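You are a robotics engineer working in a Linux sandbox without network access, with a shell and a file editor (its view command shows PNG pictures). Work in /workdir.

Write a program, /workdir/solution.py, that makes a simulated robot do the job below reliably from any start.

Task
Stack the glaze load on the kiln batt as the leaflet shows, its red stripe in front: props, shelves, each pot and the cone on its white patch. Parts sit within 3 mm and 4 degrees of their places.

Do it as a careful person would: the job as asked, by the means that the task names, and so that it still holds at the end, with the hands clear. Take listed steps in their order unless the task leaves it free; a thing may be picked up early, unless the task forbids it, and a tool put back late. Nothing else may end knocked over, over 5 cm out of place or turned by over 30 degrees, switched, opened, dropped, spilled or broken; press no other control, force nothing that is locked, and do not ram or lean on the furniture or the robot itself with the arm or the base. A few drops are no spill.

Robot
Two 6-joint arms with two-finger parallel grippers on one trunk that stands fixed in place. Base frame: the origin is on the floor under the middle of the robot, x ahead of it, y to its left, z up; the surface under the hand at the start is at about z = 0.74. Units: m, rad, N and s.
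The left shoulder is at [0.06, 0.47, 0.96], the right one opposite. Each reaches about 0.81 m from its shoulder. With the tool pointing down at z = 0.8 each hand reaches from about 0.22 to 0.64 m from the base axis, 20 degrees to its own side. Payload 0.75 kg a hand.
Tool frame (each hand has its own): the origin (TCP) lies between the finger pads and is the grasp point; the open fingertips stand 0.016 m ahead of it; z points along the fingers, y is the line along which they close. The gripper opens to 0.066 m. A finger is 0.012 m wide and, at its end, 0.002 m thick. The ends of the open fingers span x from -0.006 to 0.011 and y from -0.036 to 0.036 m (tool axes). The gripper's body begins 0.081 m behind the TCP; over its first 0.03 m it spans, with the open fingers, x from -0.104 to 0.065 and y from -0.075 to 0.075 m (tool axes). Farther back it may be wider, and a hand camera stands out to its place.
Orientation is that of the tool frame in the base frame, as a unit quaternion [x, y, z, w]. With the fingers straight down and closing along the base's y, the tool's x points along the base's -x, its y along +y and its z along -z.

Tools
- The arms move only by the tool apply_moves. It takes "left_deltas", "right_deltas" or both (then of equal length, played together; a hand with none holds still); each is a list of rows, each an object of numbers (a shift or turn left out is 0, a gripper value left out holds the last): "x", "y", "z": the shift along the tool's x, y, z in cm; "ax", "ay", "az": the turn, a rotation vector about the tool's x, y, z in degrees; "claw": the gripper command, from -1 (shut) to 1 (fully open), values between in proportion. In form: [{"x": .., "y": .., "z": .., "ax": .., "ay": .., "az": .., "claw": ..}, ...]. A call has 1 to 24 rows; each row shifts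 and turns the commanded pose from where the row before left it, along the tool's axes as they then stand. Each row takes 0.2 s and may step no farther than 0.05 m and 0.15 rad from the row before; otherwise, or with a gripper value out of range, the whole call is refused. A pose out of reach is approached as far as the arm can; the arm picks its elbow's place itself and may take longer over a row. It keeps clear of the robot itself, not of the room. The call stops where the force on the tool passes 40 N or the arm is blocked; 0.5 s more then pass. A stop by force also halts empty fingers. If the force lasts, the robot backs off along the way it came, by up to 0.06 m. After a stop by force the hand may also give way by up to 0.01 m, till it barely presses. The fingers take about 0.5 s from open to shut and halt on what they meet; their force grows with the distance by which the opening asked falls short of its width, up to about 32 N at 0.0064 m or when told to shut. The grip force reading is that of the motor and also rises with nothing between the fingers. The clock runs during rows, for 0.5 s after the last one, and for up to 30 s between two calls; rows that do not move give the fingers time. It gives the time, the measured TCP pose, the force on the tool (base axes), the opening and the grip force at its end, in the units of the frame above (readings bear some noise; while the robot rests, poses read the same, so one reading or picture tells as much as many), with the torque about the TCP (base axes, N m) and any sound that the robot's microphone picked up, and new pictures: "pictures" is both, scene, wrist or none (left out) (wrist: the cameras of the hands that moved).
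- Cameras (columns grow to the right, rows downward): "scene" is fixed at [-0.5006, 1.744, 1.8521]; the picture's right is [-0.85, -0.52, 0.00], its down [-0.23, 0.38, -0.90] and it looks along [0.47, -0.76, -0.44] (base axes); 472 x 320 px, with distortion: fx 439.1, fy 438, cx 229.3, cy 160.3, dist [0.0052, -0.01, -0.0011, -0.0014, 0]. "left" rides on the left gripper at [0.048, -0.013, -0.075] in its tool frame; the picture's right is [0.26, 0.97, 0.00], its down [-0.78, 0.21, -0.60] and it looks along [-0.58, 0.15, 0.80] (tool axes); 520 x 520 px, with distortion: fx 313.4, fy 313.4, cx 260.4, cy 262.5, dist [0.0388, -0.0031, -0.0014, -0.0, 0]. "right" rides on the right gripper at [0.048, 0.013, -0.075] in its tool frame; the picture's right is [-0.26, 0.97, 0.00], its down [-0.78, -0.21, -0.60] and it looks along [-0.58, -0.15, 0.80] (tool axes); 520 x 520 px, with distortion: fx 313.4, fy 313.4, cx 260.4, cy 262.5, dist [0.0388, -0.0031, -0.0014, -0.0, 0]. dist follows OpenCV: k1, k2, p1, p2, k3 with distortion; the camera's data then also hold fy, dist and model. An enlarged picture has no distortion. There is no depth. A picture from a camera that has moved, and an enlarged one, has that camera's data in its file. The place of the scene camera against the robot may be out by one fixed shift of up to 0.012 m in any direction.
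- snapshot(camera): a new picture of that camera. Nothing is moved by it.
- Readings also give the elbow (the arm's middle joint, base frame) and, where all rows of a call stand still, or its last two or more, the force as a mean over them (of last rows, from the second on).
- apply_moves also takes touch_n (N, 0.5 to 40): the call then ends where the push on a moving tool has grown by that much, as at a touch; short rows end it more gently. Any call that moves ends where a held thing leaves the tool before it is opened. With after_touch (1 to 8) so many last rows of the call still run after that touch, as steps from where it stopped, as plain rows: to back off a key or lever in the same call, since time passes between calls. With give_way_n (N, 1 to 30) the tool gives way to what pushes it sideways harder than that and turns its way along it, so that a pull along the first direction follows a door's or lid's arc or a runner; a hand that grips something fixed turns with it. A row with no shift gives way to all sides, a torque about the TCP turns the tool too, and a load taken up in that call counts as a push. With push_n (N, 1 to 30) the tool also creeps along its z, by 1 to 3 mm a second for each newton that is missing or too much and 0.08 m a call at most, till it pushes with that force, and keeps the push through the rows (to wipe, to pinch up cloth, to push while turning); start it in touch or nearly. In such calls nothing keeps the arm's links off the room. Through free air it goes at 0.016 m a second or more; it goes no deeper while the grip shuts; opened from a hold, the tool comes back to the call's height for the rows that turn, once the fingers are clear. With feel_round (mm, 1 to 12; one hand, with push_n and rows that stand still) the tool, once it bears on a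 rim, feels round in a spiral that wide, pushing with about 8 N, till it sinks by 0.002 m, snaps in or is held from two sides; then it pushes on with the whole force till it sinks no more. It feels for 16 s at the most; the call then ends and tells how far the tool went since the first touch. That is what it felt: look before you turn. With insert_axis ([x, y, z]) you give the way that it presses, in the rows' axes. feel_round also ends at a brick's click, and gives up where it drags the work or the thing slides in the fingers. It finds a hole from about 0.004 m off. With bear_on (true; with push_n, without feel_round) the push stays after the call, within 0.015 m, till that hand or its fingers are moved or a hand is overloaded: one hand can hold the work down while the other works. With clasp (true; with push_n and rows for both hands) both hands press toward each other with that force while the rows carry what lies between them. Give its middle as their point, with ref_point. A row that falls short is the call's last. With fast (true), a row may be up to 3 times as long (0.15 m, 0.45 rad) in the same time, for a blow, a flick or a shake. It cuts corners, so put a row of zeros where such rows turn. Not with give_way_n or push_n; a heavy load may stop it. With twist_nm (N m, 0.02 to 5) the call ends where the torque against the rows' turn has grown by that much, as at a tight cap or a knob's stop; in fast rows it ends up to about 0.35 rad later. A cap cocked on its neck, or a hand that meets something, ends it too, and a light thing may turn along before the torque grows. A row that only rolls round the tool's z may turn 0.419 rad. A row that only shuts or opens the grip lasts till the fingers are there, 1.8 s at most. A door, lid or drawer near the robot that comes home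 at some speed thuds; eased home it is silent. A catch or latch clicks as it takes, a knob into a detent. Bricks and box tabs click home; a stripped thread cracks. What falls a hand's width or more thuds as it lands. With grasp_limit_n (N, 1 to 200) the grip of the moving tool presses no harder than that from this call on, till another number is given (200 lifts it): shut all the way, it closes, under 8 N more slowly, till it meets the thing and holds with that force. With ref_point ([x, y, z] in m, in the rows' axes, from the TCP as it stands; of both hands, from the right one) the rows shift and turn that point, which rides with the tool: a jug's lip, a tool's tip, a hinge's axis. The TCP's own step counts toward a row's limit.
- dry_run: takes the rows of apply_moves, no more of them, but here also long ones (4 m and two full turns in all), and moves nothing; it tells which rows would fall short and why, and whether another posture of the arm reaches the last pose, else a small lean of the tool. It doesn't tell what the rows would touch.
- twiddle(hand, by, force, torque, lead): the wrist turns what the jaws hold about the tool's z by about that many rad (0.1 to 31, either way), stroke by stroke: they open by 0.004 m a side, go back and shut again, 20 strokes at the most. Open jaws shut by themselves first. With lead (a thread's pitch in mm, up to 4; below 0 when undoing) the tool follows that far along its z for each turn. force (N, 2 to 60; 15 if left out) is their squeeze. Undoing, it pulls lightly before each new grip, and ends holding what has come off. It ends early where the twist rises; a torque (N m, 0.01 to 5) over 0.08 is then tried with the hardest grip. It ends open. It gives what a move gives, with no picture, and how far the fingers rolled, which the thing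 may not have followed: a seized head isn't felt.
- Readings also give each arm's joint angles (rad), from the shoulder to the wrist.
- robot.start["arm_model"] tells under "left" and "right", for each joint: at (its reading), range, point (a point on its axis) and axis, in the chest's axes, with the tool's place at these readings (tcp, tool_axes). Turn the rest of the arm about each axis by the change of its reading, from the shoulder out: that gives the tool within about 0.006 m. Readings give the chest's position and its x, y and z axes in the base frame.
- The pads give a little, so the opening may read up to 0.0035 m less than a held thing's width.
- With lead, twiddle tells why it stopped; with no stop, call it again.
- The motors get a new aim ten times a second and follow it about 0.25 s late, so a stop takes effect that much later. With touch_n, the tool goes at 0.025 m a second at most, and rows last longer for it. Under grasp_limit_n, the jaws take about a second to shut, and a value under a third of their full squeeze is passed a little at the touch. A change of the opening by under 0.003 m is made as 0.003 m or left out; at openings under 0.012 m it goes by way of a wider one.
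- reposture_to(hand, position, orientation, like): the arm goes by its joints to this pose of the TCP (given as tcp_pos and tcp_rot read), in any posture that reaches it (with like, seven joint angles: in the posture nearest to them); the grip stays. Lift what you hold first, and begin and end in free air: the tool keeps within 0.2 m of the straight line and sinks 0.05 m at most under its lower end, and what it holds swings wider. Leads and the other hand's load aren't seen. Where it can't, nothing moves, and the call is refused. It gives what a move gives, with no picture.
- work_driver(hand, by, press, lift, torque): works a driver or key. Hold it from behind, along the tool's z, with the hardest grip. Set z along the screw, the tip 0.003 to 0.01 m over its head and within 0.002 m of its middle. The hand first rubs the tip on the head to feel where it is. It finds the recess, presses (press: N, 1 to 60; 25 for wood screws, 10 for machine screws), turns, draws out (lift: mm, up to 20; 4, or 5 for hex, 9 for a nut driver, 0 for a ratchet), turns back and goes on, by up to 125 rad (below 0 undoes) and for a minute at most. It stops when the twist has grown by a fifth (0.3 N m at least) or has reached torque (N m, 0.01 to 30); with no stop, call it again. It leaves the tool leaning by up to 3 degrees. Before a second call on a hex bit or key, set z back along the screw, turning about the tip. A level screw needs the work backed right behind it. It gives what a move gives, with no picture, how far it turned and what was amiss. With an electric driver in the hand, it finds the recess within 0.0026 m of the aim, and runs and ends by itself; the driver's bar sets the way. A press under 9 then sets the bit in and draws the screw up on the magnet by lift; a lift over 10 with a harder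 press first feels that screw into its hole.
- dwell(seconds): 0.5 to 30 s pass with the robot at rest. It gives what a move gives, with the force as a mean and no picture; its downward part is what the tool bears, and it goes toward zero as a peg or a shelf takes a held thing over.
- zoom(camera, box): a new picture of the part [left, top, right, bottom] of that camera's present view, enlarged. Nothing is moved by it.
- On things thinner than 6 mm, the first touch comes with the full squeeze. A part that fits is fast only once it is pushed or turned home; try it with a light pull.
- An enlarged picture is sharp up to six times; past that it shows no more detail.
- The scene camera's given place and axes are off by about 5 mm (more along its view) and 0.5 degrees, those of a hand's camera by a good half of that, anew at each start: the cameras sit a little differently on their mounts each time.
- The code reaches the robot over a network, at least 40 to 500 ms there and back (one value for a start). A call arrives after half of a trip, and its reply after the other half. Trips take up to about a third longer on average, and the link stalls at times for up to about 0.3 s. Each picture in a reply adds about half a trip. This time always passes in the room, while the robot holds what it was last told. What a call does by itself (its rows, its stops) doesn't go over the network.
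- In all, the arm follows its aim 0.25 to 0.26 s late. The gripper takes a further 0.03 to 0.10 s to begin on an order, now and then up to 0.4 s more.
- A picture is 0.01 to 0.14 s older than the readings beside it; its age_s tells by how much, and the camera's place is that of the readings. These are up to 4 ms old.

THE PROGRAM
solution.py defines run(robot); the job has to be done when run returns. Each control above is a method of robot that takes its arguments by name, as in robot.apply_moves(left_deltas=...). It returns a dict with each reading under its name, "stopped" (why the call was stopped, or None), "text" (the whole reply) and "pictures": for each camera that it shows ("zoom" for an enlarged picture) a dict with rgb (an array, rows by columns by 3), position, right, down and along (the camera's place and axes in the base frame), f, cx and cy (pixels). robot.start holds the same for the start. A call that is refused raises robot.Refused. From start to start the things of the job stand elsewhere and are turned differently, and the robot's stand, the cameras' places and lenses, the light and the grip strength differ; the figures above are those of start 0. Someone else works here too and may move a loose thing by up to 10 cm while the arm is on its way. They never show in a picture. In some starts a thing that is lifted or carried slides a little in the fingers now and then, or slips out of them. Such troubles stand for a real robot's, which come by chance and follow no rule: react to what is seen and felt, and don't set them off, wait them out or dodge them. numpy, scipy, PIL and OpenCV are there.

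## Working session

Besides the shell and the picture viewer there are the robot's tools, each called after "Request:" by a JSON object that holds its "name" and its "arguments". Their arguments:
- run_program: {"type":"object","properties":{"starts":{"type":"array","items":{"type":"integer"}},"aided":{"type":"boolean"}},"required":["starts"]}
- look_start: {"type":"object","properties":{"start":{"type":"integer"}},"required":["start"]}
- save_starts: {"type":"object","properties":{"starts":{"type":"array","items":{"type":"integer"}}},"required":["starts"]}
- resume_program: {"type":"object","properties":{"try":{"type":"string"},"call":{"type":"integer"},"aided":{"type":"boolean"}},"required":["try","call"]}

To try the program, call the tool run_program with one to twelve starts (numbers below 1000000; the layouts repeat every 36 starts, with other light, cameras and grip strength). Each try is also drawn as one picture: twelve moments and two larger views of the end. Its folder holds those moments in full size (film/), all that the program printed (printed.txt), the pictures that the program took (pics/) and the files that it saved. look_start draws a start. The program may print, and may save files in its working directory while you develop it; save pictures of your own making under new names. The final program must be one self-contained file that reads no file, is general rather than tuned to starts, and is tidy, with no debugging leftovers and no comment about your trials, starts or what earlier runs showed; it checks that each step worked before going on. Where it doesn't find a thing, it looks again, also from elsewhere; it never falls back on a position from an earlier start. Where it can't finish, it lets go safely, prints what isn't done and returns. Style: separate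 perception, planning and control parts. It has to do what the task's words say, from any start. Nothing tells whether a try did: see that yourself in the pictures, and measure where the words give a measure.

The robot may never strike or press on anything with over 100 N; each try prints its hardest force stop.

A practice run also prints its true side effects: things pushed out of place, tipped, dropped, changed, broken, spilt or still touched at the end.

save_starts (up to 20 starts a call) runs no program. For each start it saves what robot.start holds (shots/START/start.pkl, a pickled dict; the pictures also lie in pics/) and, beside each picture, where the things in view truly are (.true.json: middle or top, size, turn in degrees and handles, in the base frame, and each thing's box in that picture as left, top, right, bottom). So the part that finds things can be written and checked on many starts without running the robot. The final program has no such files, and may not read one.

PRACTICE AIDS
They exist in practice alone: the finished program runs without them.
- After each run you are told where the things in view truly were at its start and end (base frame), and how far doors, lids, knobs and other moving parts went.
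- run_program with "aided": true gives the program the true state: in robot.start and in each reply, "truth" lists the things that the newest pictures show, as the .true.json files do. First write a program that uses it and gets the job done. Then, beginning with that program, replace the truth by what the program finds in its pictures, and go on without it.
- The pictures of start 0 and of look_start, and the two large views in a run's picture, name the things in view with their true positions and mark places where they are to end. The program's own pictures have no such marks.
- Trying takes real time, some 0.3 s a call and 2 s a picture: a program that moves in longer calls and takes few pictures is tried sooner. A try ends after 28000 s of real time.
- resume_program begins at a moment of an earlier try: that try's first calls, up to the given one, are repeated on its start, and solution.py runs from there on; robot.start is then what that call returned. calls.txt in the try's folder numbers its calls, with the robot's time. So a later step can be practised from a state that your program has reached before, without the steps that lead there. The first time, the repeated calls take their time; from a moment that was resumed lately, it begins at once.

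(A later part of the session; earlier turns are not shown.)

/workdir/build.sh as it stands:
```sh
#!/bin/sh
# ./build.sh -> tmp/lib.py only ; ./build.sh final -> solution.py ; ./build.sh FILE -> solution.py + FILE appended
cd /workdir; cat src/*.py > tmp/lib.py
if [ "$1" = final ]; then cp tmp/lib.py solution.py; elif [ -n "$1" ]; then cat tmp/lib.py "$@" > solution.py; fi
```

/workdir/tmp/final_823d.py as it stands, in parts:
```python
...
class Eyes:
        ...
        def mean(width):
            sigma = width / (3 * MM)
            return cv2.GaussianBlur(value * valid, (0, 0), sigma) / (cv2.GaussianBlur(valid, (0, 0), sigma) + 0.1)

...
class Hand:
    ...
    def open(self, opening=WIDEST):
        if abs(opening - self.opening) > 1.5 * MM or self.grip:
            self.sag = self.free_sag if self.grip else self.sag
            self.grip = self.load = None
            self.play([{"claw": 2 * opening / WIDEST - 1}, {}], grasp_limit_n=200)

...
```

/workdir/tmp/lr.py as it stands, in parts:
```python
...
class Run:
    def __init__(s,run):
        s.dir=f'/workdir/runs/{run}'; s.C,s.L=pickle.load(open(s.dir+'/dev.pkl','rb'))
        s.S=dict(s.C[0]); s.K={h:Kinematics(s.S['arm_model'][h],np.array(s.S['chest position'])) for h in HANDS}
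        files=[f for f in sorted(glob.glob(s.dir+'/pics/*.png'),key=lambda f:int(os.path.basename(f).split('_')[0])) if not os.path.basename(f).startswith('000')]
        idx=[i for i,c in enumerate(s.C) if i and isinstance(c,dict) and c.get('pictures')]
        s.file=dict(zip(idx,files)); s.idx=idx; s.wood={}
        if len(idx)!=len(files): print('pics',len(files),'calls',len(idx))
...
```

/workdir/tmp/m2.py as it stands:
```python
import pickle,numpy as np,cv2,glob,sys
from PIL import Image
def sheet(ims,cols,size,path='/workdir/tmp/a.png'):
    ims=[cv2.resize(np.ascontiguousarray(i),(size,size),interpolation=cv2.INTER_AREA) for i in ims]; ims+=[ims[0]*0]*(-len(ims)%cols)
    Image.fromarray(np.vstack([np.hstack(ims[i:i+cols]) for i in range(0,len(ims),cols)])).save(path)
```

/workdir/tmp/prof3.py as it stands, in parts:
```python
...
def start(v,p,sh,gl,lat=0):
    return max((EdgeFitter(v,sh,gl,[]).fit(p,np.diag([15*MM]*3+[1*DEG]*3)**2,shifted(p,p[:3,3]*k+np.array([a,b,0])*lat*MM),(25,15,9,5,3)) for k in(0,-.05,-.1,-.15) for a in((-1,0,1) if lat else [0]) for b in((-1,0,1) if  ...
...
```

Request:
{"name": "resume_program", "arguments": {"try": "025_start411", "call": 583, "aided": true}}

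```text
start 411: the program ran to its end; ended at 1311 s after 4 calls; force stops 0; side effects: none; picture: runs/028_start411/film.png
truly, at the start (base frame, m): kiln batt with a red stripe middle [0.562, 0.01, 0.763], turned -91.0 degrees; kiln prop middle [0.533, 0.361, 0.784], turned -7.0 degrees; kiln prop middle [0.523, 0.302, 0.784], turned 84.0 degrees; kiln prop middle [0.525, 0.237, 0.784], turned -1.0 degrees; kiln prop middle [0.514, 0.161, 0.784], turned -91.0 degrees; half shelf middle [0.686, 0.248, 0.757], turned -91.0 degrees; half shelf middle [0.596, 0.25, 0.757], turned -91.0 degrees; pink tea cup middle [0.418, 0.0, 0.762], turned 178.0 degrees; green tea cup middle [0.44, -0.135, 0.762], turned 154.0 degrees; blue bud vase middle [0.583, -0.357, 0.787], turned 2.0 degrees; yellow bud vase middle [0.462, -0.392, 0.775], turned -100.0 degrees; purple ink pot middle [0.616, -0.15, 0.769], turned -29.0 degrees; ink pot lid middle [0.665, -0.231, 0.765], turned -128.0 degrees; witness cone middle [0.527, -0.303, 0.781], turned 113.0 degrees; ware board middle [0.632, 0.009, 0.746], turned -91.0 degrees
truly, at the end (base frame, m): kiln batt with a red stripe middle [0.312, -0.016, 0.751], turned -90.0 degrees; kiln prop middle [0.278, 0.058, 0.786], turned 40.0 degrees; kiln prop middle [0.346, 0.057, 0.786], turned -128.0 degrees; half shelf middle [0.278, -0.017, 0.815], turned -90.0 degrees; half shelf middle [0.346, -0.018, 0.815], turned -91.0 degrees; pink tea cup middle [0.345, -0.017, 0.776], turned -179.0 degrees; blue bud vase middle [0.346, 0.014, 0.855], turned 42.0 degrees; yellow bud vase middle [0.345, -0.048, 0.855], turned -28.0 degrees; purple ink pot middle [0.277, 0.015, 0.837], turned -5.0 degrees; ink pot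 lid middle [0.277, 0.015, 0.86], turned -64.0 degrees; witness cone middle [0.278, -0.048, 0.849], turned -90.0 degrees
kiln batt with a red stripe [0.312, -0.016, 0.751] -90.0 0
green tea cup [0.277, -0.016, 0.776] 113.0 0
```

```bash
cd /workdir; ./build.sh final; md5sum solution.py tmp/final_823d.py runs/025_start411/solution.py
grep -n -i -E "open\(['\"]|pickle|np\.load|imread|truth|aided|debug|TODO|start [0-9]|earlier run" solution.py; grep -n "print(" solution.py
cd tmp; cat > slips.py <<'EOF'
from m2 import *
import os
def px(side,p):
    o=np.array([.048,-.013*side,-.075]); R=np.array([[.26*side,.97,0],[-.78,.21*side,-.6],[-.58,.15*side,.8]]); c=R@(np.array(p)-o)
    return int(round(260.4+313.4*c[0]/c[2])),int(round(262.5+313.4*c[1]/c[2]))
C=[]
for d in sorted(glob.glob('/workdir/runs/02[45]_start4*')):
    for f in glob.glob(d+'/pics/*.png'):
        b=os.path.basename(f)
        if b.startswith('000'): continue
        im=np.array(Image.open(f).convert('L')).astype(float); side=1 if 'left' in b else -1
        v=[im[y-3:y+4,x-3:x+4].mean() for x,y in (px(side,(.009,s*.004,z)) for s in (1,-1) for z in (.004,-.008,-.02))]
        C.append((max(v),d[-3:],b,f))
C.sort(); print([(round(c[0]),c[1],c[2][:-4]) for c in C[:18]])
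ims=[]
for c in C[:18]:
    im=np.array(Image.open(c[3]).convert('RGB')); cv2.putText(im,c[1]+' '+c[2][:-4],(10,45),0,1.5,(255,255,0),3); ims.append(im)
sheet(ims,6,220)
EOF
python3 slips.py
```

```text
823d6c37452e0c82e7bed88f022e8086  solution.py
823d6c37452e0c82e7bed88f022e8086  tmp/final_823d.py
823d6c37452e0c82e7bed88f022e8086  runs/025_start411/solution.py
2671:                print(f"The {hand.name} hand couldn't be parked: {setback}.")
2680:        print(f"Not done, because {trouble}. Not in place: {missing or 'unknown'}.")
2682:        print("The load is stacked.")
[(3, '411', '339_right'), (4, '404', '511_right'), (5, '405', '051_left'), (6, '400', '281_right'), (7, '408', '340_right'), (7, '409', '416_left'), (8, '404', '363_left'), (9, '410', '491_right'), (11, '409', '077_left'), (16, '406', '045_right'), (17, '400', '515_right'), (20, '403', '305_right'), (22, '404', '336_right'), (22, '401', '345_right'), (23, '408', '505_right'), (23, '408', '311_left'), (24, '402', '297_right'), (25, '405', '599_left')]
```

View /workdir/tmp/a.png

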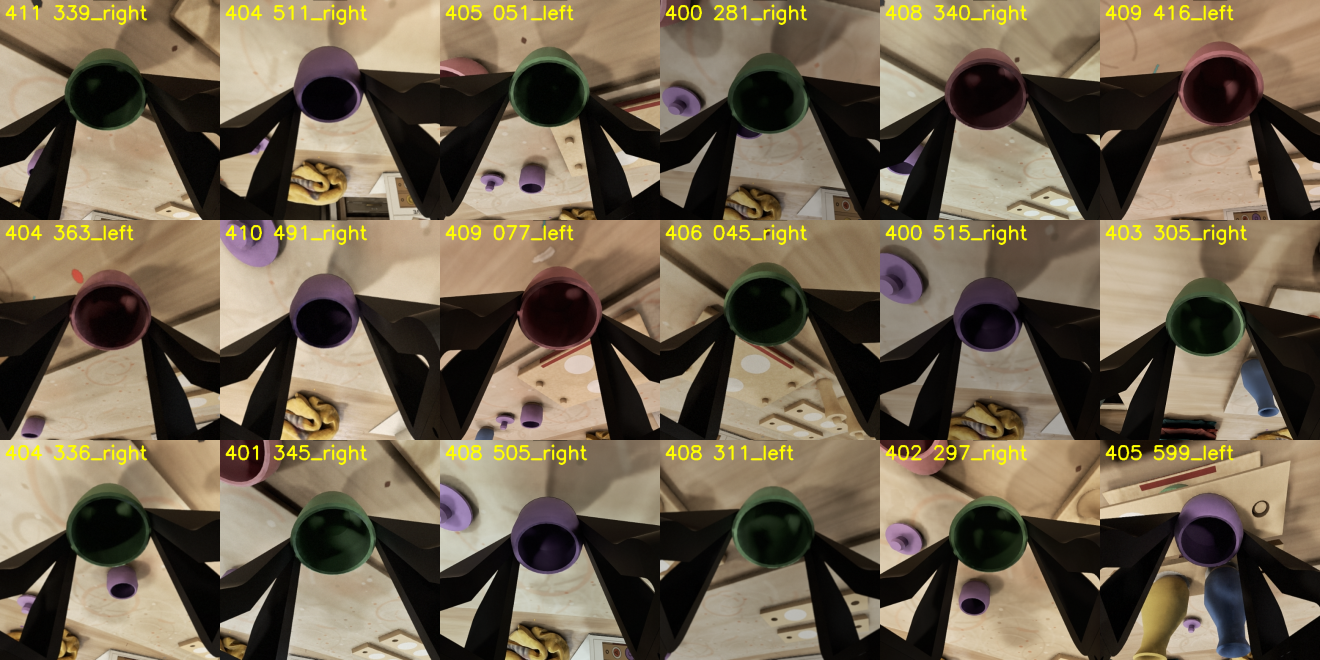

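```bash
cd /workdir; for d in runs/02[45]_start4*; do echo "${d##*start}: $(grep reposture $d/calls.txt | tail -n +3 | awk '{printf "%s(%ss) ",$1,$2}')"; done; echo; for d in runs/01[789]_*; do grep -hE "STOPPED|slid|slipped" $d/dev.txt; done | sed -E 's/^\[[^]]*\] //' | cut -c1-60 | sort | uniq -c
```

```text
400: 366(925.6s) 
401: 516(1139.8s) 
402: 356(777.0s) 
403: 
404: 370(801.4s) 
405: 
406: 
407: 291(713.7s) 306(749.4s) 
408: 
409: 
410: 33(122.2s) 
411: 

      5 STOPPED stopped in row 3 (left hand): the force on the tool 
      2 STOPPED stopped in row 5 (left hand): the held thing left th
      2 STOPPED stopped in row 6 (left hand): the held thing left th
      3 STOPPED stopped in row 7 (left hand): the held thing left th
      1 STOPPED stopped in row 9 (right hand): the held thing left t
```

```bash
cd /workdir; cat > solution.py <<'EOF'
def run(robot):
    print("STOP:", robot.start.get("stopped"), "|", "out of reach" in robot.start.get("text", ""))
EOF
```

```text
(no output)
```

Request:
{"name": "resume_program", "arguments": {"try": "025_start410", "call": 32}}

```text
start 410: the program ran to its end; ended at 121 s after 0 calls; force stops 0; side effects: none; picture: runs/029_start410/film.png
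truly, at the start (base frame, m): kiln batt with a red stripe middle [0.455, 0.05, 0.763], turned -90.0 degrees; kiln prop middle [0.425, 0.404, 0.784], turned 59.0 degrees; kiln prop middle [0.405, 0.32, 0.784], turned -90.0 degrees; kiln prop middle [0.405, 0.26, 0.784], turned -90.0 degrees; kiln prop middle [0.405, 0.2, 0.784], turned -90.0 degrees; half shelf middle [0.575, 0.29, 0.757], turned -90.0 degrees; half shelf middle [0.485, 0.29, 0.757], turned -90.0 degrees; pink tea cup middle [0.332, 0.032, 0.762], turned -93.0 degrees; green tea cup middle [0.305, -0.119, 0.762], turned 119.0 degrees; blue bud vase middle [0.61, -0.202, 0.787], turned -156.0 degrees; yellow bud vase middle [0.496, -0.409, 0.761], turned -179.0 degrees; purple ink pot middle [0.515, -0.128, 0.769], turned 16.0 degrees; ink pot lid middle [0.495, -0.195, 0.765], turned -90.0 degrees; witness cone middle [0.413, -0.32, 0.781], turned -85.0 degrees; ware board middle [0.525, 0.05, 0.746], turned -90.0 degrees
truly, at the end (base frame, m): kiln batt with a red stripe middle [0.455, 0.05, 0.763], turned -90.0 degrees; kiln prop middle [0.425, 0.404, 0.784], turned 59.0 degrees; kiln prop middle [0.405, 0.32, 0.784], turned -90.0 degrees; kiln prop middle [0.405, 0.26, 0.784], turned -90.0 degrees; kiln prop middle [0.405, 0.2, 0.784], turned -90.0 degrees; half shelf middle [0.575, 0.29, 0.757], turned -90.0 degrees; half shelf middle [0.485, 0.29, 0.757], turned -90.0 degrees; pink tea cup middle [0.288, 0.068, 0.764], turned -131.0 degrees; green tea cup middle [0.305, -0.119, 0.762], turned 119.0 degrees; yellow bud vase middle [0.496, -0.409, 0.761], turned -179.0 degrees; purple ink pot middle [0.515, -0.128, 0.769], turned 16.0 degrees; witness cone middle [0.413, -0.32, 0.781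], turned -85.0 degrees; ware board middle [0.525, 0.05, 0.746], turned -90.0 degrees; carton leaflet middle [0.57, 0.786, 0.873], turned 180.0 degrees
STOP: stopped in row 5 (right hand): the held thing left the tool; the commanded pose is now the measured one | False
```

Request:
{"name": "resume_program", "arguments": {"try": "024_start400", "call": 365}}

```text
start 400: the program ran to its end; ended at 925 s after 0 calls; force stops 0; side effects: kiln vase0 is still touched; picture: runs/030_start400/film.png
truly, at the start (base frame, m): kiln batt with a red stripe middle [0.505, -0.05, 0.763], turned -90.0 degrees; kiln prop middle [0.462, 0.356, 0.772], turned -116.0 degrees; kiln prop middle [0.455, 0.22, 0.784], turned -90.0 degrees; kiln prop middle [0.455, 0.16, 0.784], turned -90.0 degrees; kiln prop middle [0.468, 0.104, 0.784], turned 12.0 degrees; half shelf middle [0.625, 0.19, 0.757], turned -90.0 degrees; half shelf middle [0.535, 0.19, 0.757], turned -90.0 degrees; pink tea cup middle [0.436, -0.29, 0.774], turned 127.0 degrees; green tea cup middle [0.483, -0.194, 0.774], turned -6.0 degrees; blue bud vase middle [0.547, -0.452, 0.775], turned -21.0 degrees; yellow bud vase middle [0.696, -0.383, 0.787], turned 45.0 degrees; purple ink pot middle [0.547, -0.21, 0.769], turned -90.0 degrees; ink pot lid middle [0.545, -0.295, 0.765], turned -90.0 degrees; witness cone middle [0.472, -0.453, 0.772], turned 48.0 degrees; ware board middle [0.575, -0.05, 0.746], turned -90.0 degrees
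truly, at the end (base frame, m): kiln batt with a red stripe middle [0.305, -0.001, 0.751], turned -89.0 degrees; kiln prop middle [0.273, -0.076, 0.786], turned 140.0 degrees; kiln prop middle [0.269, 0.072, 0.786], turned -113.0 degrees; kiln prop middle [0.337, 0.074, 0.786], turned -17.0 degrees; half shelf middle [0.271, -0.002, 0.815], turned -88.0 degrees; half shelf middle [0.338, 0.0, 0.815], turned -89.0 degrees; green tea cup middle [0.27, -0.002, 0.776], turned 58.0 degrees; blue bud vase middle [0.339, 0.032, 0.855], turned 40.0 degrees; yellow bud vase middle [0.696, -0.383, 0.787], turned 45.0 degrees; purple ink pot middle [0.547, -0.21, 0.769], turned -90.0 degrees; ink pot lid middle [0.545, -0.295, 0.765], turned -90.0 degrees; witness cone middle [0.472, -0.453, 0.772], turned 48.0 degrees; ware board middle [0.575, -0.05, 0.746], turned -90.0 degrees
STOP: stopped in row 6 (left hand): the held thing left the tool; the commanded pose is now the measured one | False
```

Request:
{"name": "resume_program", "arguments": {"try": "024_start401", "call": 515}}

```text
start 401: the program ran to its end; ended at 1139 s after 0 calls; force stops 0; side effects: none; picture: runs/031_start401/film.png
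truly, at the start (base frame, m): kiln batt with a red stripe middle [0.56, 0.052, 0.763], turned -91.0 degrees; kiln prop middle [0.519, 0.372, 0.784], turned 26.0 degrees; kiln prop middle [0.517, 0.324, 0.784], turned -91.0 degrees; kiln prop middle [0.516, 0.264, 0.784], turned -91.0 degrees; kiln prop middle [0.514, 0.204, 0.784], turned -91.0 degrees; half shelf middle [0.686, 0.289, 0.757], turned -91.0 degrees; half shelf middle [0.596, 0.292, 0.757], turned -91.0 degrees; pink tea cup middle [0.439, -0.148, 0.762], turned 120.0 degrees; green tea cup middle [0.443, -0.068, 0.762], turned -86.0 degrees; blue bud vase middle [0.434, -0.32, 0.775], turned 33.0 degrees; yellow bud vase middle [0.745, -0.209, 0.787], turned 113.0 degrees; purple ink pot middle [0.598, -0.109, 0.769], turned -91.0 degrees; ink pot lid middle [0.594, -0.193, 0.765], turned -91.0 degrees; witness cone middle [0.493, -0.266, 0.781], turned -88.0 degrees
truly, at the end (base frame, m): kiln batt with a red stripe middle [0.305, 0.009, 0.751], turned -90.0 degrees; kiln prop middle [0.271, -0.065, 0.786], turned -18.0 degrees; kiln prop middle [0.271, 0.083, 0.786], turned -111.0 degrees; kiln prop middle [0.34, -0.065, 0.786], turned -137.0 degrees; kiln prop middle [0.34, 0.082, 0.786], turned -104.0 degrees; half shelf middle [0.271, 0.008, 0.815], turned -90.0 degrees; half shelf middle [0.34, 0.008, 0.815], turned -90.0 degrees; pink tea cup middle [0.339, 0.009, 0.776], turned 97.0 degrees; green tea cup middle [0.27, 0.01, 0.776], turned -139.0 degrees; blue bud vase middle [0.34, 0.04, 0.855], turned 69.0 degrees; yellow bud vase middle [0.341, -0.021, 0.855], turned -92.0 degrees; purple ink pot middle [0.596, -0.116, 0.769], turned -86.0 degrees; ink pot lid middle [0.594,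 -0.193, 0.765], turned -91.0 degrees; witness cone middle [0.493, -0.266, 0.781], turned -88.0 degrees; ware board middle [0.63, 0.051, 0.746], turned -91.0 degrees; yellow t-shirt middle [0.948, -0.08, 0.762], its own corners (two of the hem, then the upper outer ends) [[0.999, -0.057, 0.743], [0.944, -0.086, 0.742], [0.916, -0.018, 0.741], [0.992, -0.195, 0.741]], the middle of its top edge [0.903, -0.115, 0.742], 22% lying open
STOP: stopped in row 5 (right hand): the held thing left the tool; the commanded pose is now the measured one | False
```

Request:
{"name": "resume_program", "arguments": {"try": "024_start402", "call": 355}}

```text
start 402: the program ran to its end; ended at 776 s after 0 calls; force stops 0; side effects: kiln vase0 is still touched; picture: runs/032_start402/film.png
truly, at the start (base frame, m): kiln batt with a red stripe middle [0.446, 0.021, 0.763], turned -13.0 degrees; kiln prop middle [0.415, 0.434, 0.754], turned -3.0 degrees; kiln prop middle [0.405, 0.27, 0.784], turned -90.0 degrees; kiln prop middle [0.405, 0.21, 0.784], turned -90.0 degrees; kiln prop middle [0.405, 0.15, 0.784], turned -90.0 degrees; half shelf middle [0.596, 0.227, 0.757], turned -81.0 degrees; half shelf middle [0.485, 0.24, 0.757], turned -90.0 degrees; pink tea cup middle [0.347, -0.232, 0.767], turned 58.0 degrees; green tea cup middle [0.374, -0.147, 0.774], turned -85.0 degrees; blue bud vase middle [0.438, -0.425, 0.775], turned 131.0 degrees; yellow bud vase middle [0.522, -0.462, 0.761], turned -6.0 degrees; purple ink pot middle [0.496, -0.112, 0.769], turned -3.0 degrees; ink pot lid middle [0.454, -0.229, 0.765], turned -144.0 degrees; witness cone middle [0.425, -0.311, 0.781], turned 103.0 degrees; ware board middle [0.525, 0.0,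 0.746], turned -90.0 degrees
truly, at the end (base frame, m): kiln batt with a red stripe middle [0.282, 0.018, 0.751], turned -90.0 degrees; kiln prop middle [0.248, -0.056, 0.786], turned -12.0 degrees; kiln prop middle [0.248, 0.092, 0.786], turned -115.0 degrees; kiln prop middle [0.316, -0.056, 0.786], turned -105.0 degrees; kiln prop middle [0.316, 0.092, 0.786], turned -107.0 degrees; half shelf middle [0.248, 0.018, 0.815], turned 90.0 degrees; half shelf middle [0.317, 0.017, 0.815], turned -90.0 degrees; green tea cup middle [0.247, 0.019, 0.776], turned -118.0 degrees; blue bud vase middle [0.438, -0.423, 0.779], turned 126.0 degrees; yellow bud vase middle [0.522, -0.462, 0.761], turned -6.0 degrees; purple ink pot middle [0.496, -0.112, 0.769], turned -3.0 degrees; ink pot lid middle [0.454, -0.229, 0.765], turned -144.0 degrees; witness cone middle [0.425, -0.311, 0.781], turned 103.0 degrees; carton leaflet middle [0.57, 0.736, 0.873], turned 180.0 degrees; folded red t-shirt middle [0.84, -0.472, 0.771], turned 91.0 degrees; folded teal t-shirt middle [0.853, -0.473, 0.792], turned 90.0 degrees
STOP: stopped in row 6 (right hand): the held thing left the tool; the commanded pose is now the measured one | False
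```

Request:
{"name": "resume_program", "arguments": {"try": "024_start404", "call": 369}}

```text
start 404: the program ran to its end; ended at 801 s after 0 calls; force stops 0; side effects: none; picture: runs/033_start404/film.png
truly, at the start (base frame, m): kiln batt with a red stripe middle [0.505, 0.05, 0.763], turned -90.0 degrees; kiln prop middle [0.462, 0.451, 0.772], turned 105.0 degrees; kiln prop middle [0.452, 0.33, 0.784], turned 58.0 degrees; kiln prop middle [0.455, 0.26, 0.784], turned -90.0 degrees; kiln prop middle [0.465, 0.201, 0.784], turned -45.0 degrees; half shelf middle [0.625, 0.29, 0.757], turned -90.0 degrees; half shelf middle [0.535, 0.29, 0.757], turned -90.0 degrees; pink tea cup middle [0.389, 0.058, 0.762], turned 31.0 degrees; green tea cup middle [0.369, -0.083, 0.764], turned 77.0 degrees; blue bud vase middle [0.361, -0.251, 0.775], turned 45.0 degrees; yellow bud vase middle [0.548, -0.414, 0.761], turned 151.0 degrees; purple ink pot middle [0.547, -0.11, 0.769], turned -90.0 degrees; ink pot lid middle [0.704, -0.195, 0.765], turned 24.0 degrees; witness cone middle [0.449, -0.321, 0.781], turned -44.0 degrees; ware board middle [0.575, 0.05, 0.746], turned -90.0 degrees
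truly, at the end (base frame, m): kiln batt with a red stripe middle [0.309, -0.004, 0.751], turned -88.0 degrees; kiln prop middle [0.278, -0.079, 0.786], turned 6.0 degrees; kiln prop middle [0.273, 0.069, 0.786], turned 8.0 degrees; kiln prop middle [0.346, -0.077, 0.786], turned -111.0 degrees; half shelf middle [0.275, -0.004, 0.815], turned -88.0 degrees; half shelf middle [0.343, -0.004, 0.815], turned -88.0 degrees; pink tea cup middle [0.343, -0.002, 0.776], turned 89.0 degrees; green tea cup middle [0.274, -0.005, 0.776], turned 95.0 degrees; blue bud vase middle [0.361, -0.251, 0.775], turned 45.0 degrees; yellow bud vase middle [0.548, -0.414, 0.761], turned 151.0 degrees; purple ink pot middle [0.547, -0.11, 0.769], turned -90.0 degrees; ink pot lid middle [0.704, -0.195, 0.765], turned 24.0 degrees; witness cone middle [0.449, -0.321, 0.781], turned -44.0 degrees; ware board middle [0.575, 0.05, 0.746], turned -90.0 degrees
STOP: stopped in row 3 (left hand): the held thing left the tool; the commanded pose is now the measured one | False
```

Request:
{"name": "resume_program", "arguments": {"try": "025_start407", "call": 290}}

```text
start 407: the program ran to its end; ended at 713 s after 0 calls; force stops 0; side effects: none; picture: runs/034_start407/film.png
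truly, at the start (base frame, m): kiln batt with a red stripe middle [0.465, 0.154, 0.763], turned -91.0 degrees; kiln prop middle [0.423, 0.528, 0.784], turned 1.0 degrees; kiln prop middle [0.418, 0.424, 0.784], turned -91.0 degrees; kiln prop middle [0.428, 0.364, 0.784], turned 107.0 degrees; kiln prop middle [0.417, 0.304, 0.784], turned -91.0 degrees; half shelf middle [0.588, 0.392, 0.757], turned -91.0 degrees; half shelf middle [0.498, 0.393, 0.757], turned -91.0 degrees; pink tea cup middle [0.387, -0.08, 0.774], turned 59.0 degrees; green tea cup middle [0.352, 0.336, 0.762], turned 25.0 degrees; blue bud vase middle [0.616, -0.307, 0.762], turned -1.0 degrees; yellow bud vase middle [0.671, -0.136, 0.787], turned 60.0 degrees; purple ink pot middle [0.505, -0.007, 0.769], turned -91.0 degrees; ink pot lid middle [0.502, -0.092, 0.765], turned -91.0 degrees; witness cone middle [0.398, -0.208, 0.781], turned -79.0 degrees; ware board middle [0.535, 0.153, 0.746], turned -91.0 degrees; glaze load leaflet middle [0.825, 0.445, 0.873], turned -90.0 degrees
truly, at the end (base frame, m): kiln batt with a red stripe middle [0.284, 0.01, 0.751], turned -91.0 degrees; kiln prop middle [0.25, -0.063, 0.786], turned -13.0 degrees; kiln prop middle [0.252, 0.084, 0.786], turned -131.0 degrees; kiln prop middle [0.32, 0.084, 0.786], turned -129.0 degrees; half shelf middle [0.588, 0.391, 0.757], turned -92.0 degrees; half shelf middle [0.319, 0.009, 0.815], turned -91.0 degrees; green tea cup middle [0.25, 0.011, 0.776], turned 49.0 degrees; blue bud vase middle [0.616, -0.307, 0.762], turned -1.0 degrees; yellow bud vase middle [0.671, -0.136, 0.787], turned 60.0 degrees; purple ink pot middle [0.505, -0.007, 0.769], turned -91.0 degrees; ink pot lid middle [0.502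, -0.092, 0.765], turned -91.0 degrees; witness cone middle [0.398, -0.208, 0.781], turned -79.0 degrees; ware board middle [0.535, 0.153, 0.746], turned -91.0 degrees; glaze load leaflet middle [0.825, 0.445, 0.873], turned -90.0 degrees; yellow t-shirt middle [0.848, 0.02, 0.762], its own corners (two of the hem, then the upper outer ends) [[0.899, 0.043, 0.743], [0.844, 0.014, 0.742], [0.816, 0.082, 0.741], [0.892, -0.095, 0.741]], the middle of its top edge [0.803, -0.015, 0.742], 22% lying open
STOP: stopped in row 7 (left hand): the held thing left the tool; the commanded pose is now the measured one | False
```

Request:
{"name": "resume_program", "arguments": {"try": "025_start407", "call": 305}}

```text
start 407: the program ran to its end; ended at 752 s after 0 calls; force stops 0; side effects: kiln shelf0 is still touched; picture: runs/035_start407/film.png
truly, at the start (base frame, m): kiln batt with a red stripe middle [0.465, 0.154, 0.763], turned -91.0 degrees; kiln prop middle [0.423, 0.528, 0.784], turned 1.0 degrees; kiln prop middle [0.418, 0.424, 0.784], turned -91.0 degrees; kiln prop middle [0.428, 0.364, 0.784], turned 107.0 degrees; kiln prop middle [0.417, 0.304, 0.784], turned -91.0 degrees; half shelf middle [0.588, 0.392, 0.757], turned -91.0 degrees; half shelf middle [0.498, 0.393, 0.757], turned -91.0 degrees; pink tea cup middle [0.387, -0.08, 0.774], turned 59.0 degrees; green tea cup middle [0.352, 0.336, 0.762], turned 25.0 degrees; blue bud vase middle [0.616, -0.307, 0.762], turned -1.0 degrees; yellow bud vase middle [0.671, -0.136, 0.787], turned 60.0 degrees; purple ink pot middle [0.505, -0.007, 0.769], turned -91.0 degrees; ink pot lid middle [0.502, -0.092, 0.765], turned -91.0 degrees; witness cone middle [0.398, -0.208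, 0.781], turned -79.0 degrees; ware board middle [0.535, 0.153, 0.746], turned -91.0 degrees; glaze load leaflet middle [0.825, 0.445, 0.873], turned -90.0 degrees
truly, at the end (base frame, m): kiln batt with a red stripe middle [0.284, 0.01, 0.751], turned -91.0 degrees; kiln prop middle [0.25, -0.063, 0.786], turned -13.0 degrees; kiln prop middle [0.252, 0.084, 0.786], turned -131.0 degrees; half shelf middle [0.42, 0.11, 0.846], turned 158.0 degrees; half shelf middle [0.319, 0.009, 0.815], turned -91.0 degrees; green tea cup middle [0.25, 0.011, 0.776], turned 49.0 degrees; blue bud vase middle [0.616, -0.307, 0.762], turned -1.0 degrees; yellow bud vase middle [0.671, -0.136, 0.787], turned 60.0 degrees; purple ink pot middle [0.505, -0.007, 0.769], turned -91.0 degrees; ink pot lid middle [0.502, -0.092, 0.765], turned -91.0 degrees; witness cone middle [0.398, -0.208, 0.781], turned -79.0 degrees; ware board middle [0.535, 0.153, 0.746], turned -91.0 degrees; yellow t-shirt middle [0.848, 0.02, 0.762], its own corners (two of the hem, then the upper outer ends) [[0.899, 0.043, 0.743], [0.844, 0.014, 0.742], [0.816, 0.082, 0.741], [0.892, -0.095, 0.741]], the middle of its top edge [0.803, -0.015, 0.742], 22% lying open
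STOP: None | False
```

```bash
cd /workdir; ./build.sh final; md5sum solution.py runs/024_start400/solution.py runs/025_start411/solution.py; python3 -c "import runpy; print(callable(runpy.run_path('solution.py')['run']))"
```

```text
823d6c37452e0c82e7bed88f022e8086  solution.py
823d6c37452e0c82e7bed88f022e8086  runs/024_start400/solution.py
823d6c37452e0c82e7bed88f022e8086  runs/025_start411/solution.py
True
```

```bash
cd /workdir && md5sum solution.py tmp/final_823d.py && python3 -m py_compile solution.py && echo compiles && wc -l solution.py && grep -nE "open\(|np\.load|imread|pickle|truth|imwrite|\.save\(" solution.py; ls
```

```text
823d6c37452e0c82e7bed88f022e8086  solution.py
823d6c37452e0c82e7bed88f022e8086  tmp/final_823d.py
compiles
2682 solution.py
2060:    def open(self, opening=WIDEST):
2152:            hand.open()
2163:        hand.open()
2236:        hand.open(self.planner.opening_over(thing, grasp.grip, approach(0.008)))
2245:        hand.open(self.planner.opening_at(thing, grasp.grip, tool))
2369:        hand.open(opening)
2395:        hand.open(PEG_GRIP.openings[-1])
2403:        hand.open(drawing.opening)
2430:            hand.open(min(WIDEST, hand.opening + 0.012))
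__pycache__
build.sh
pics
runs
shots
solution.py
src
start0
tmp
```

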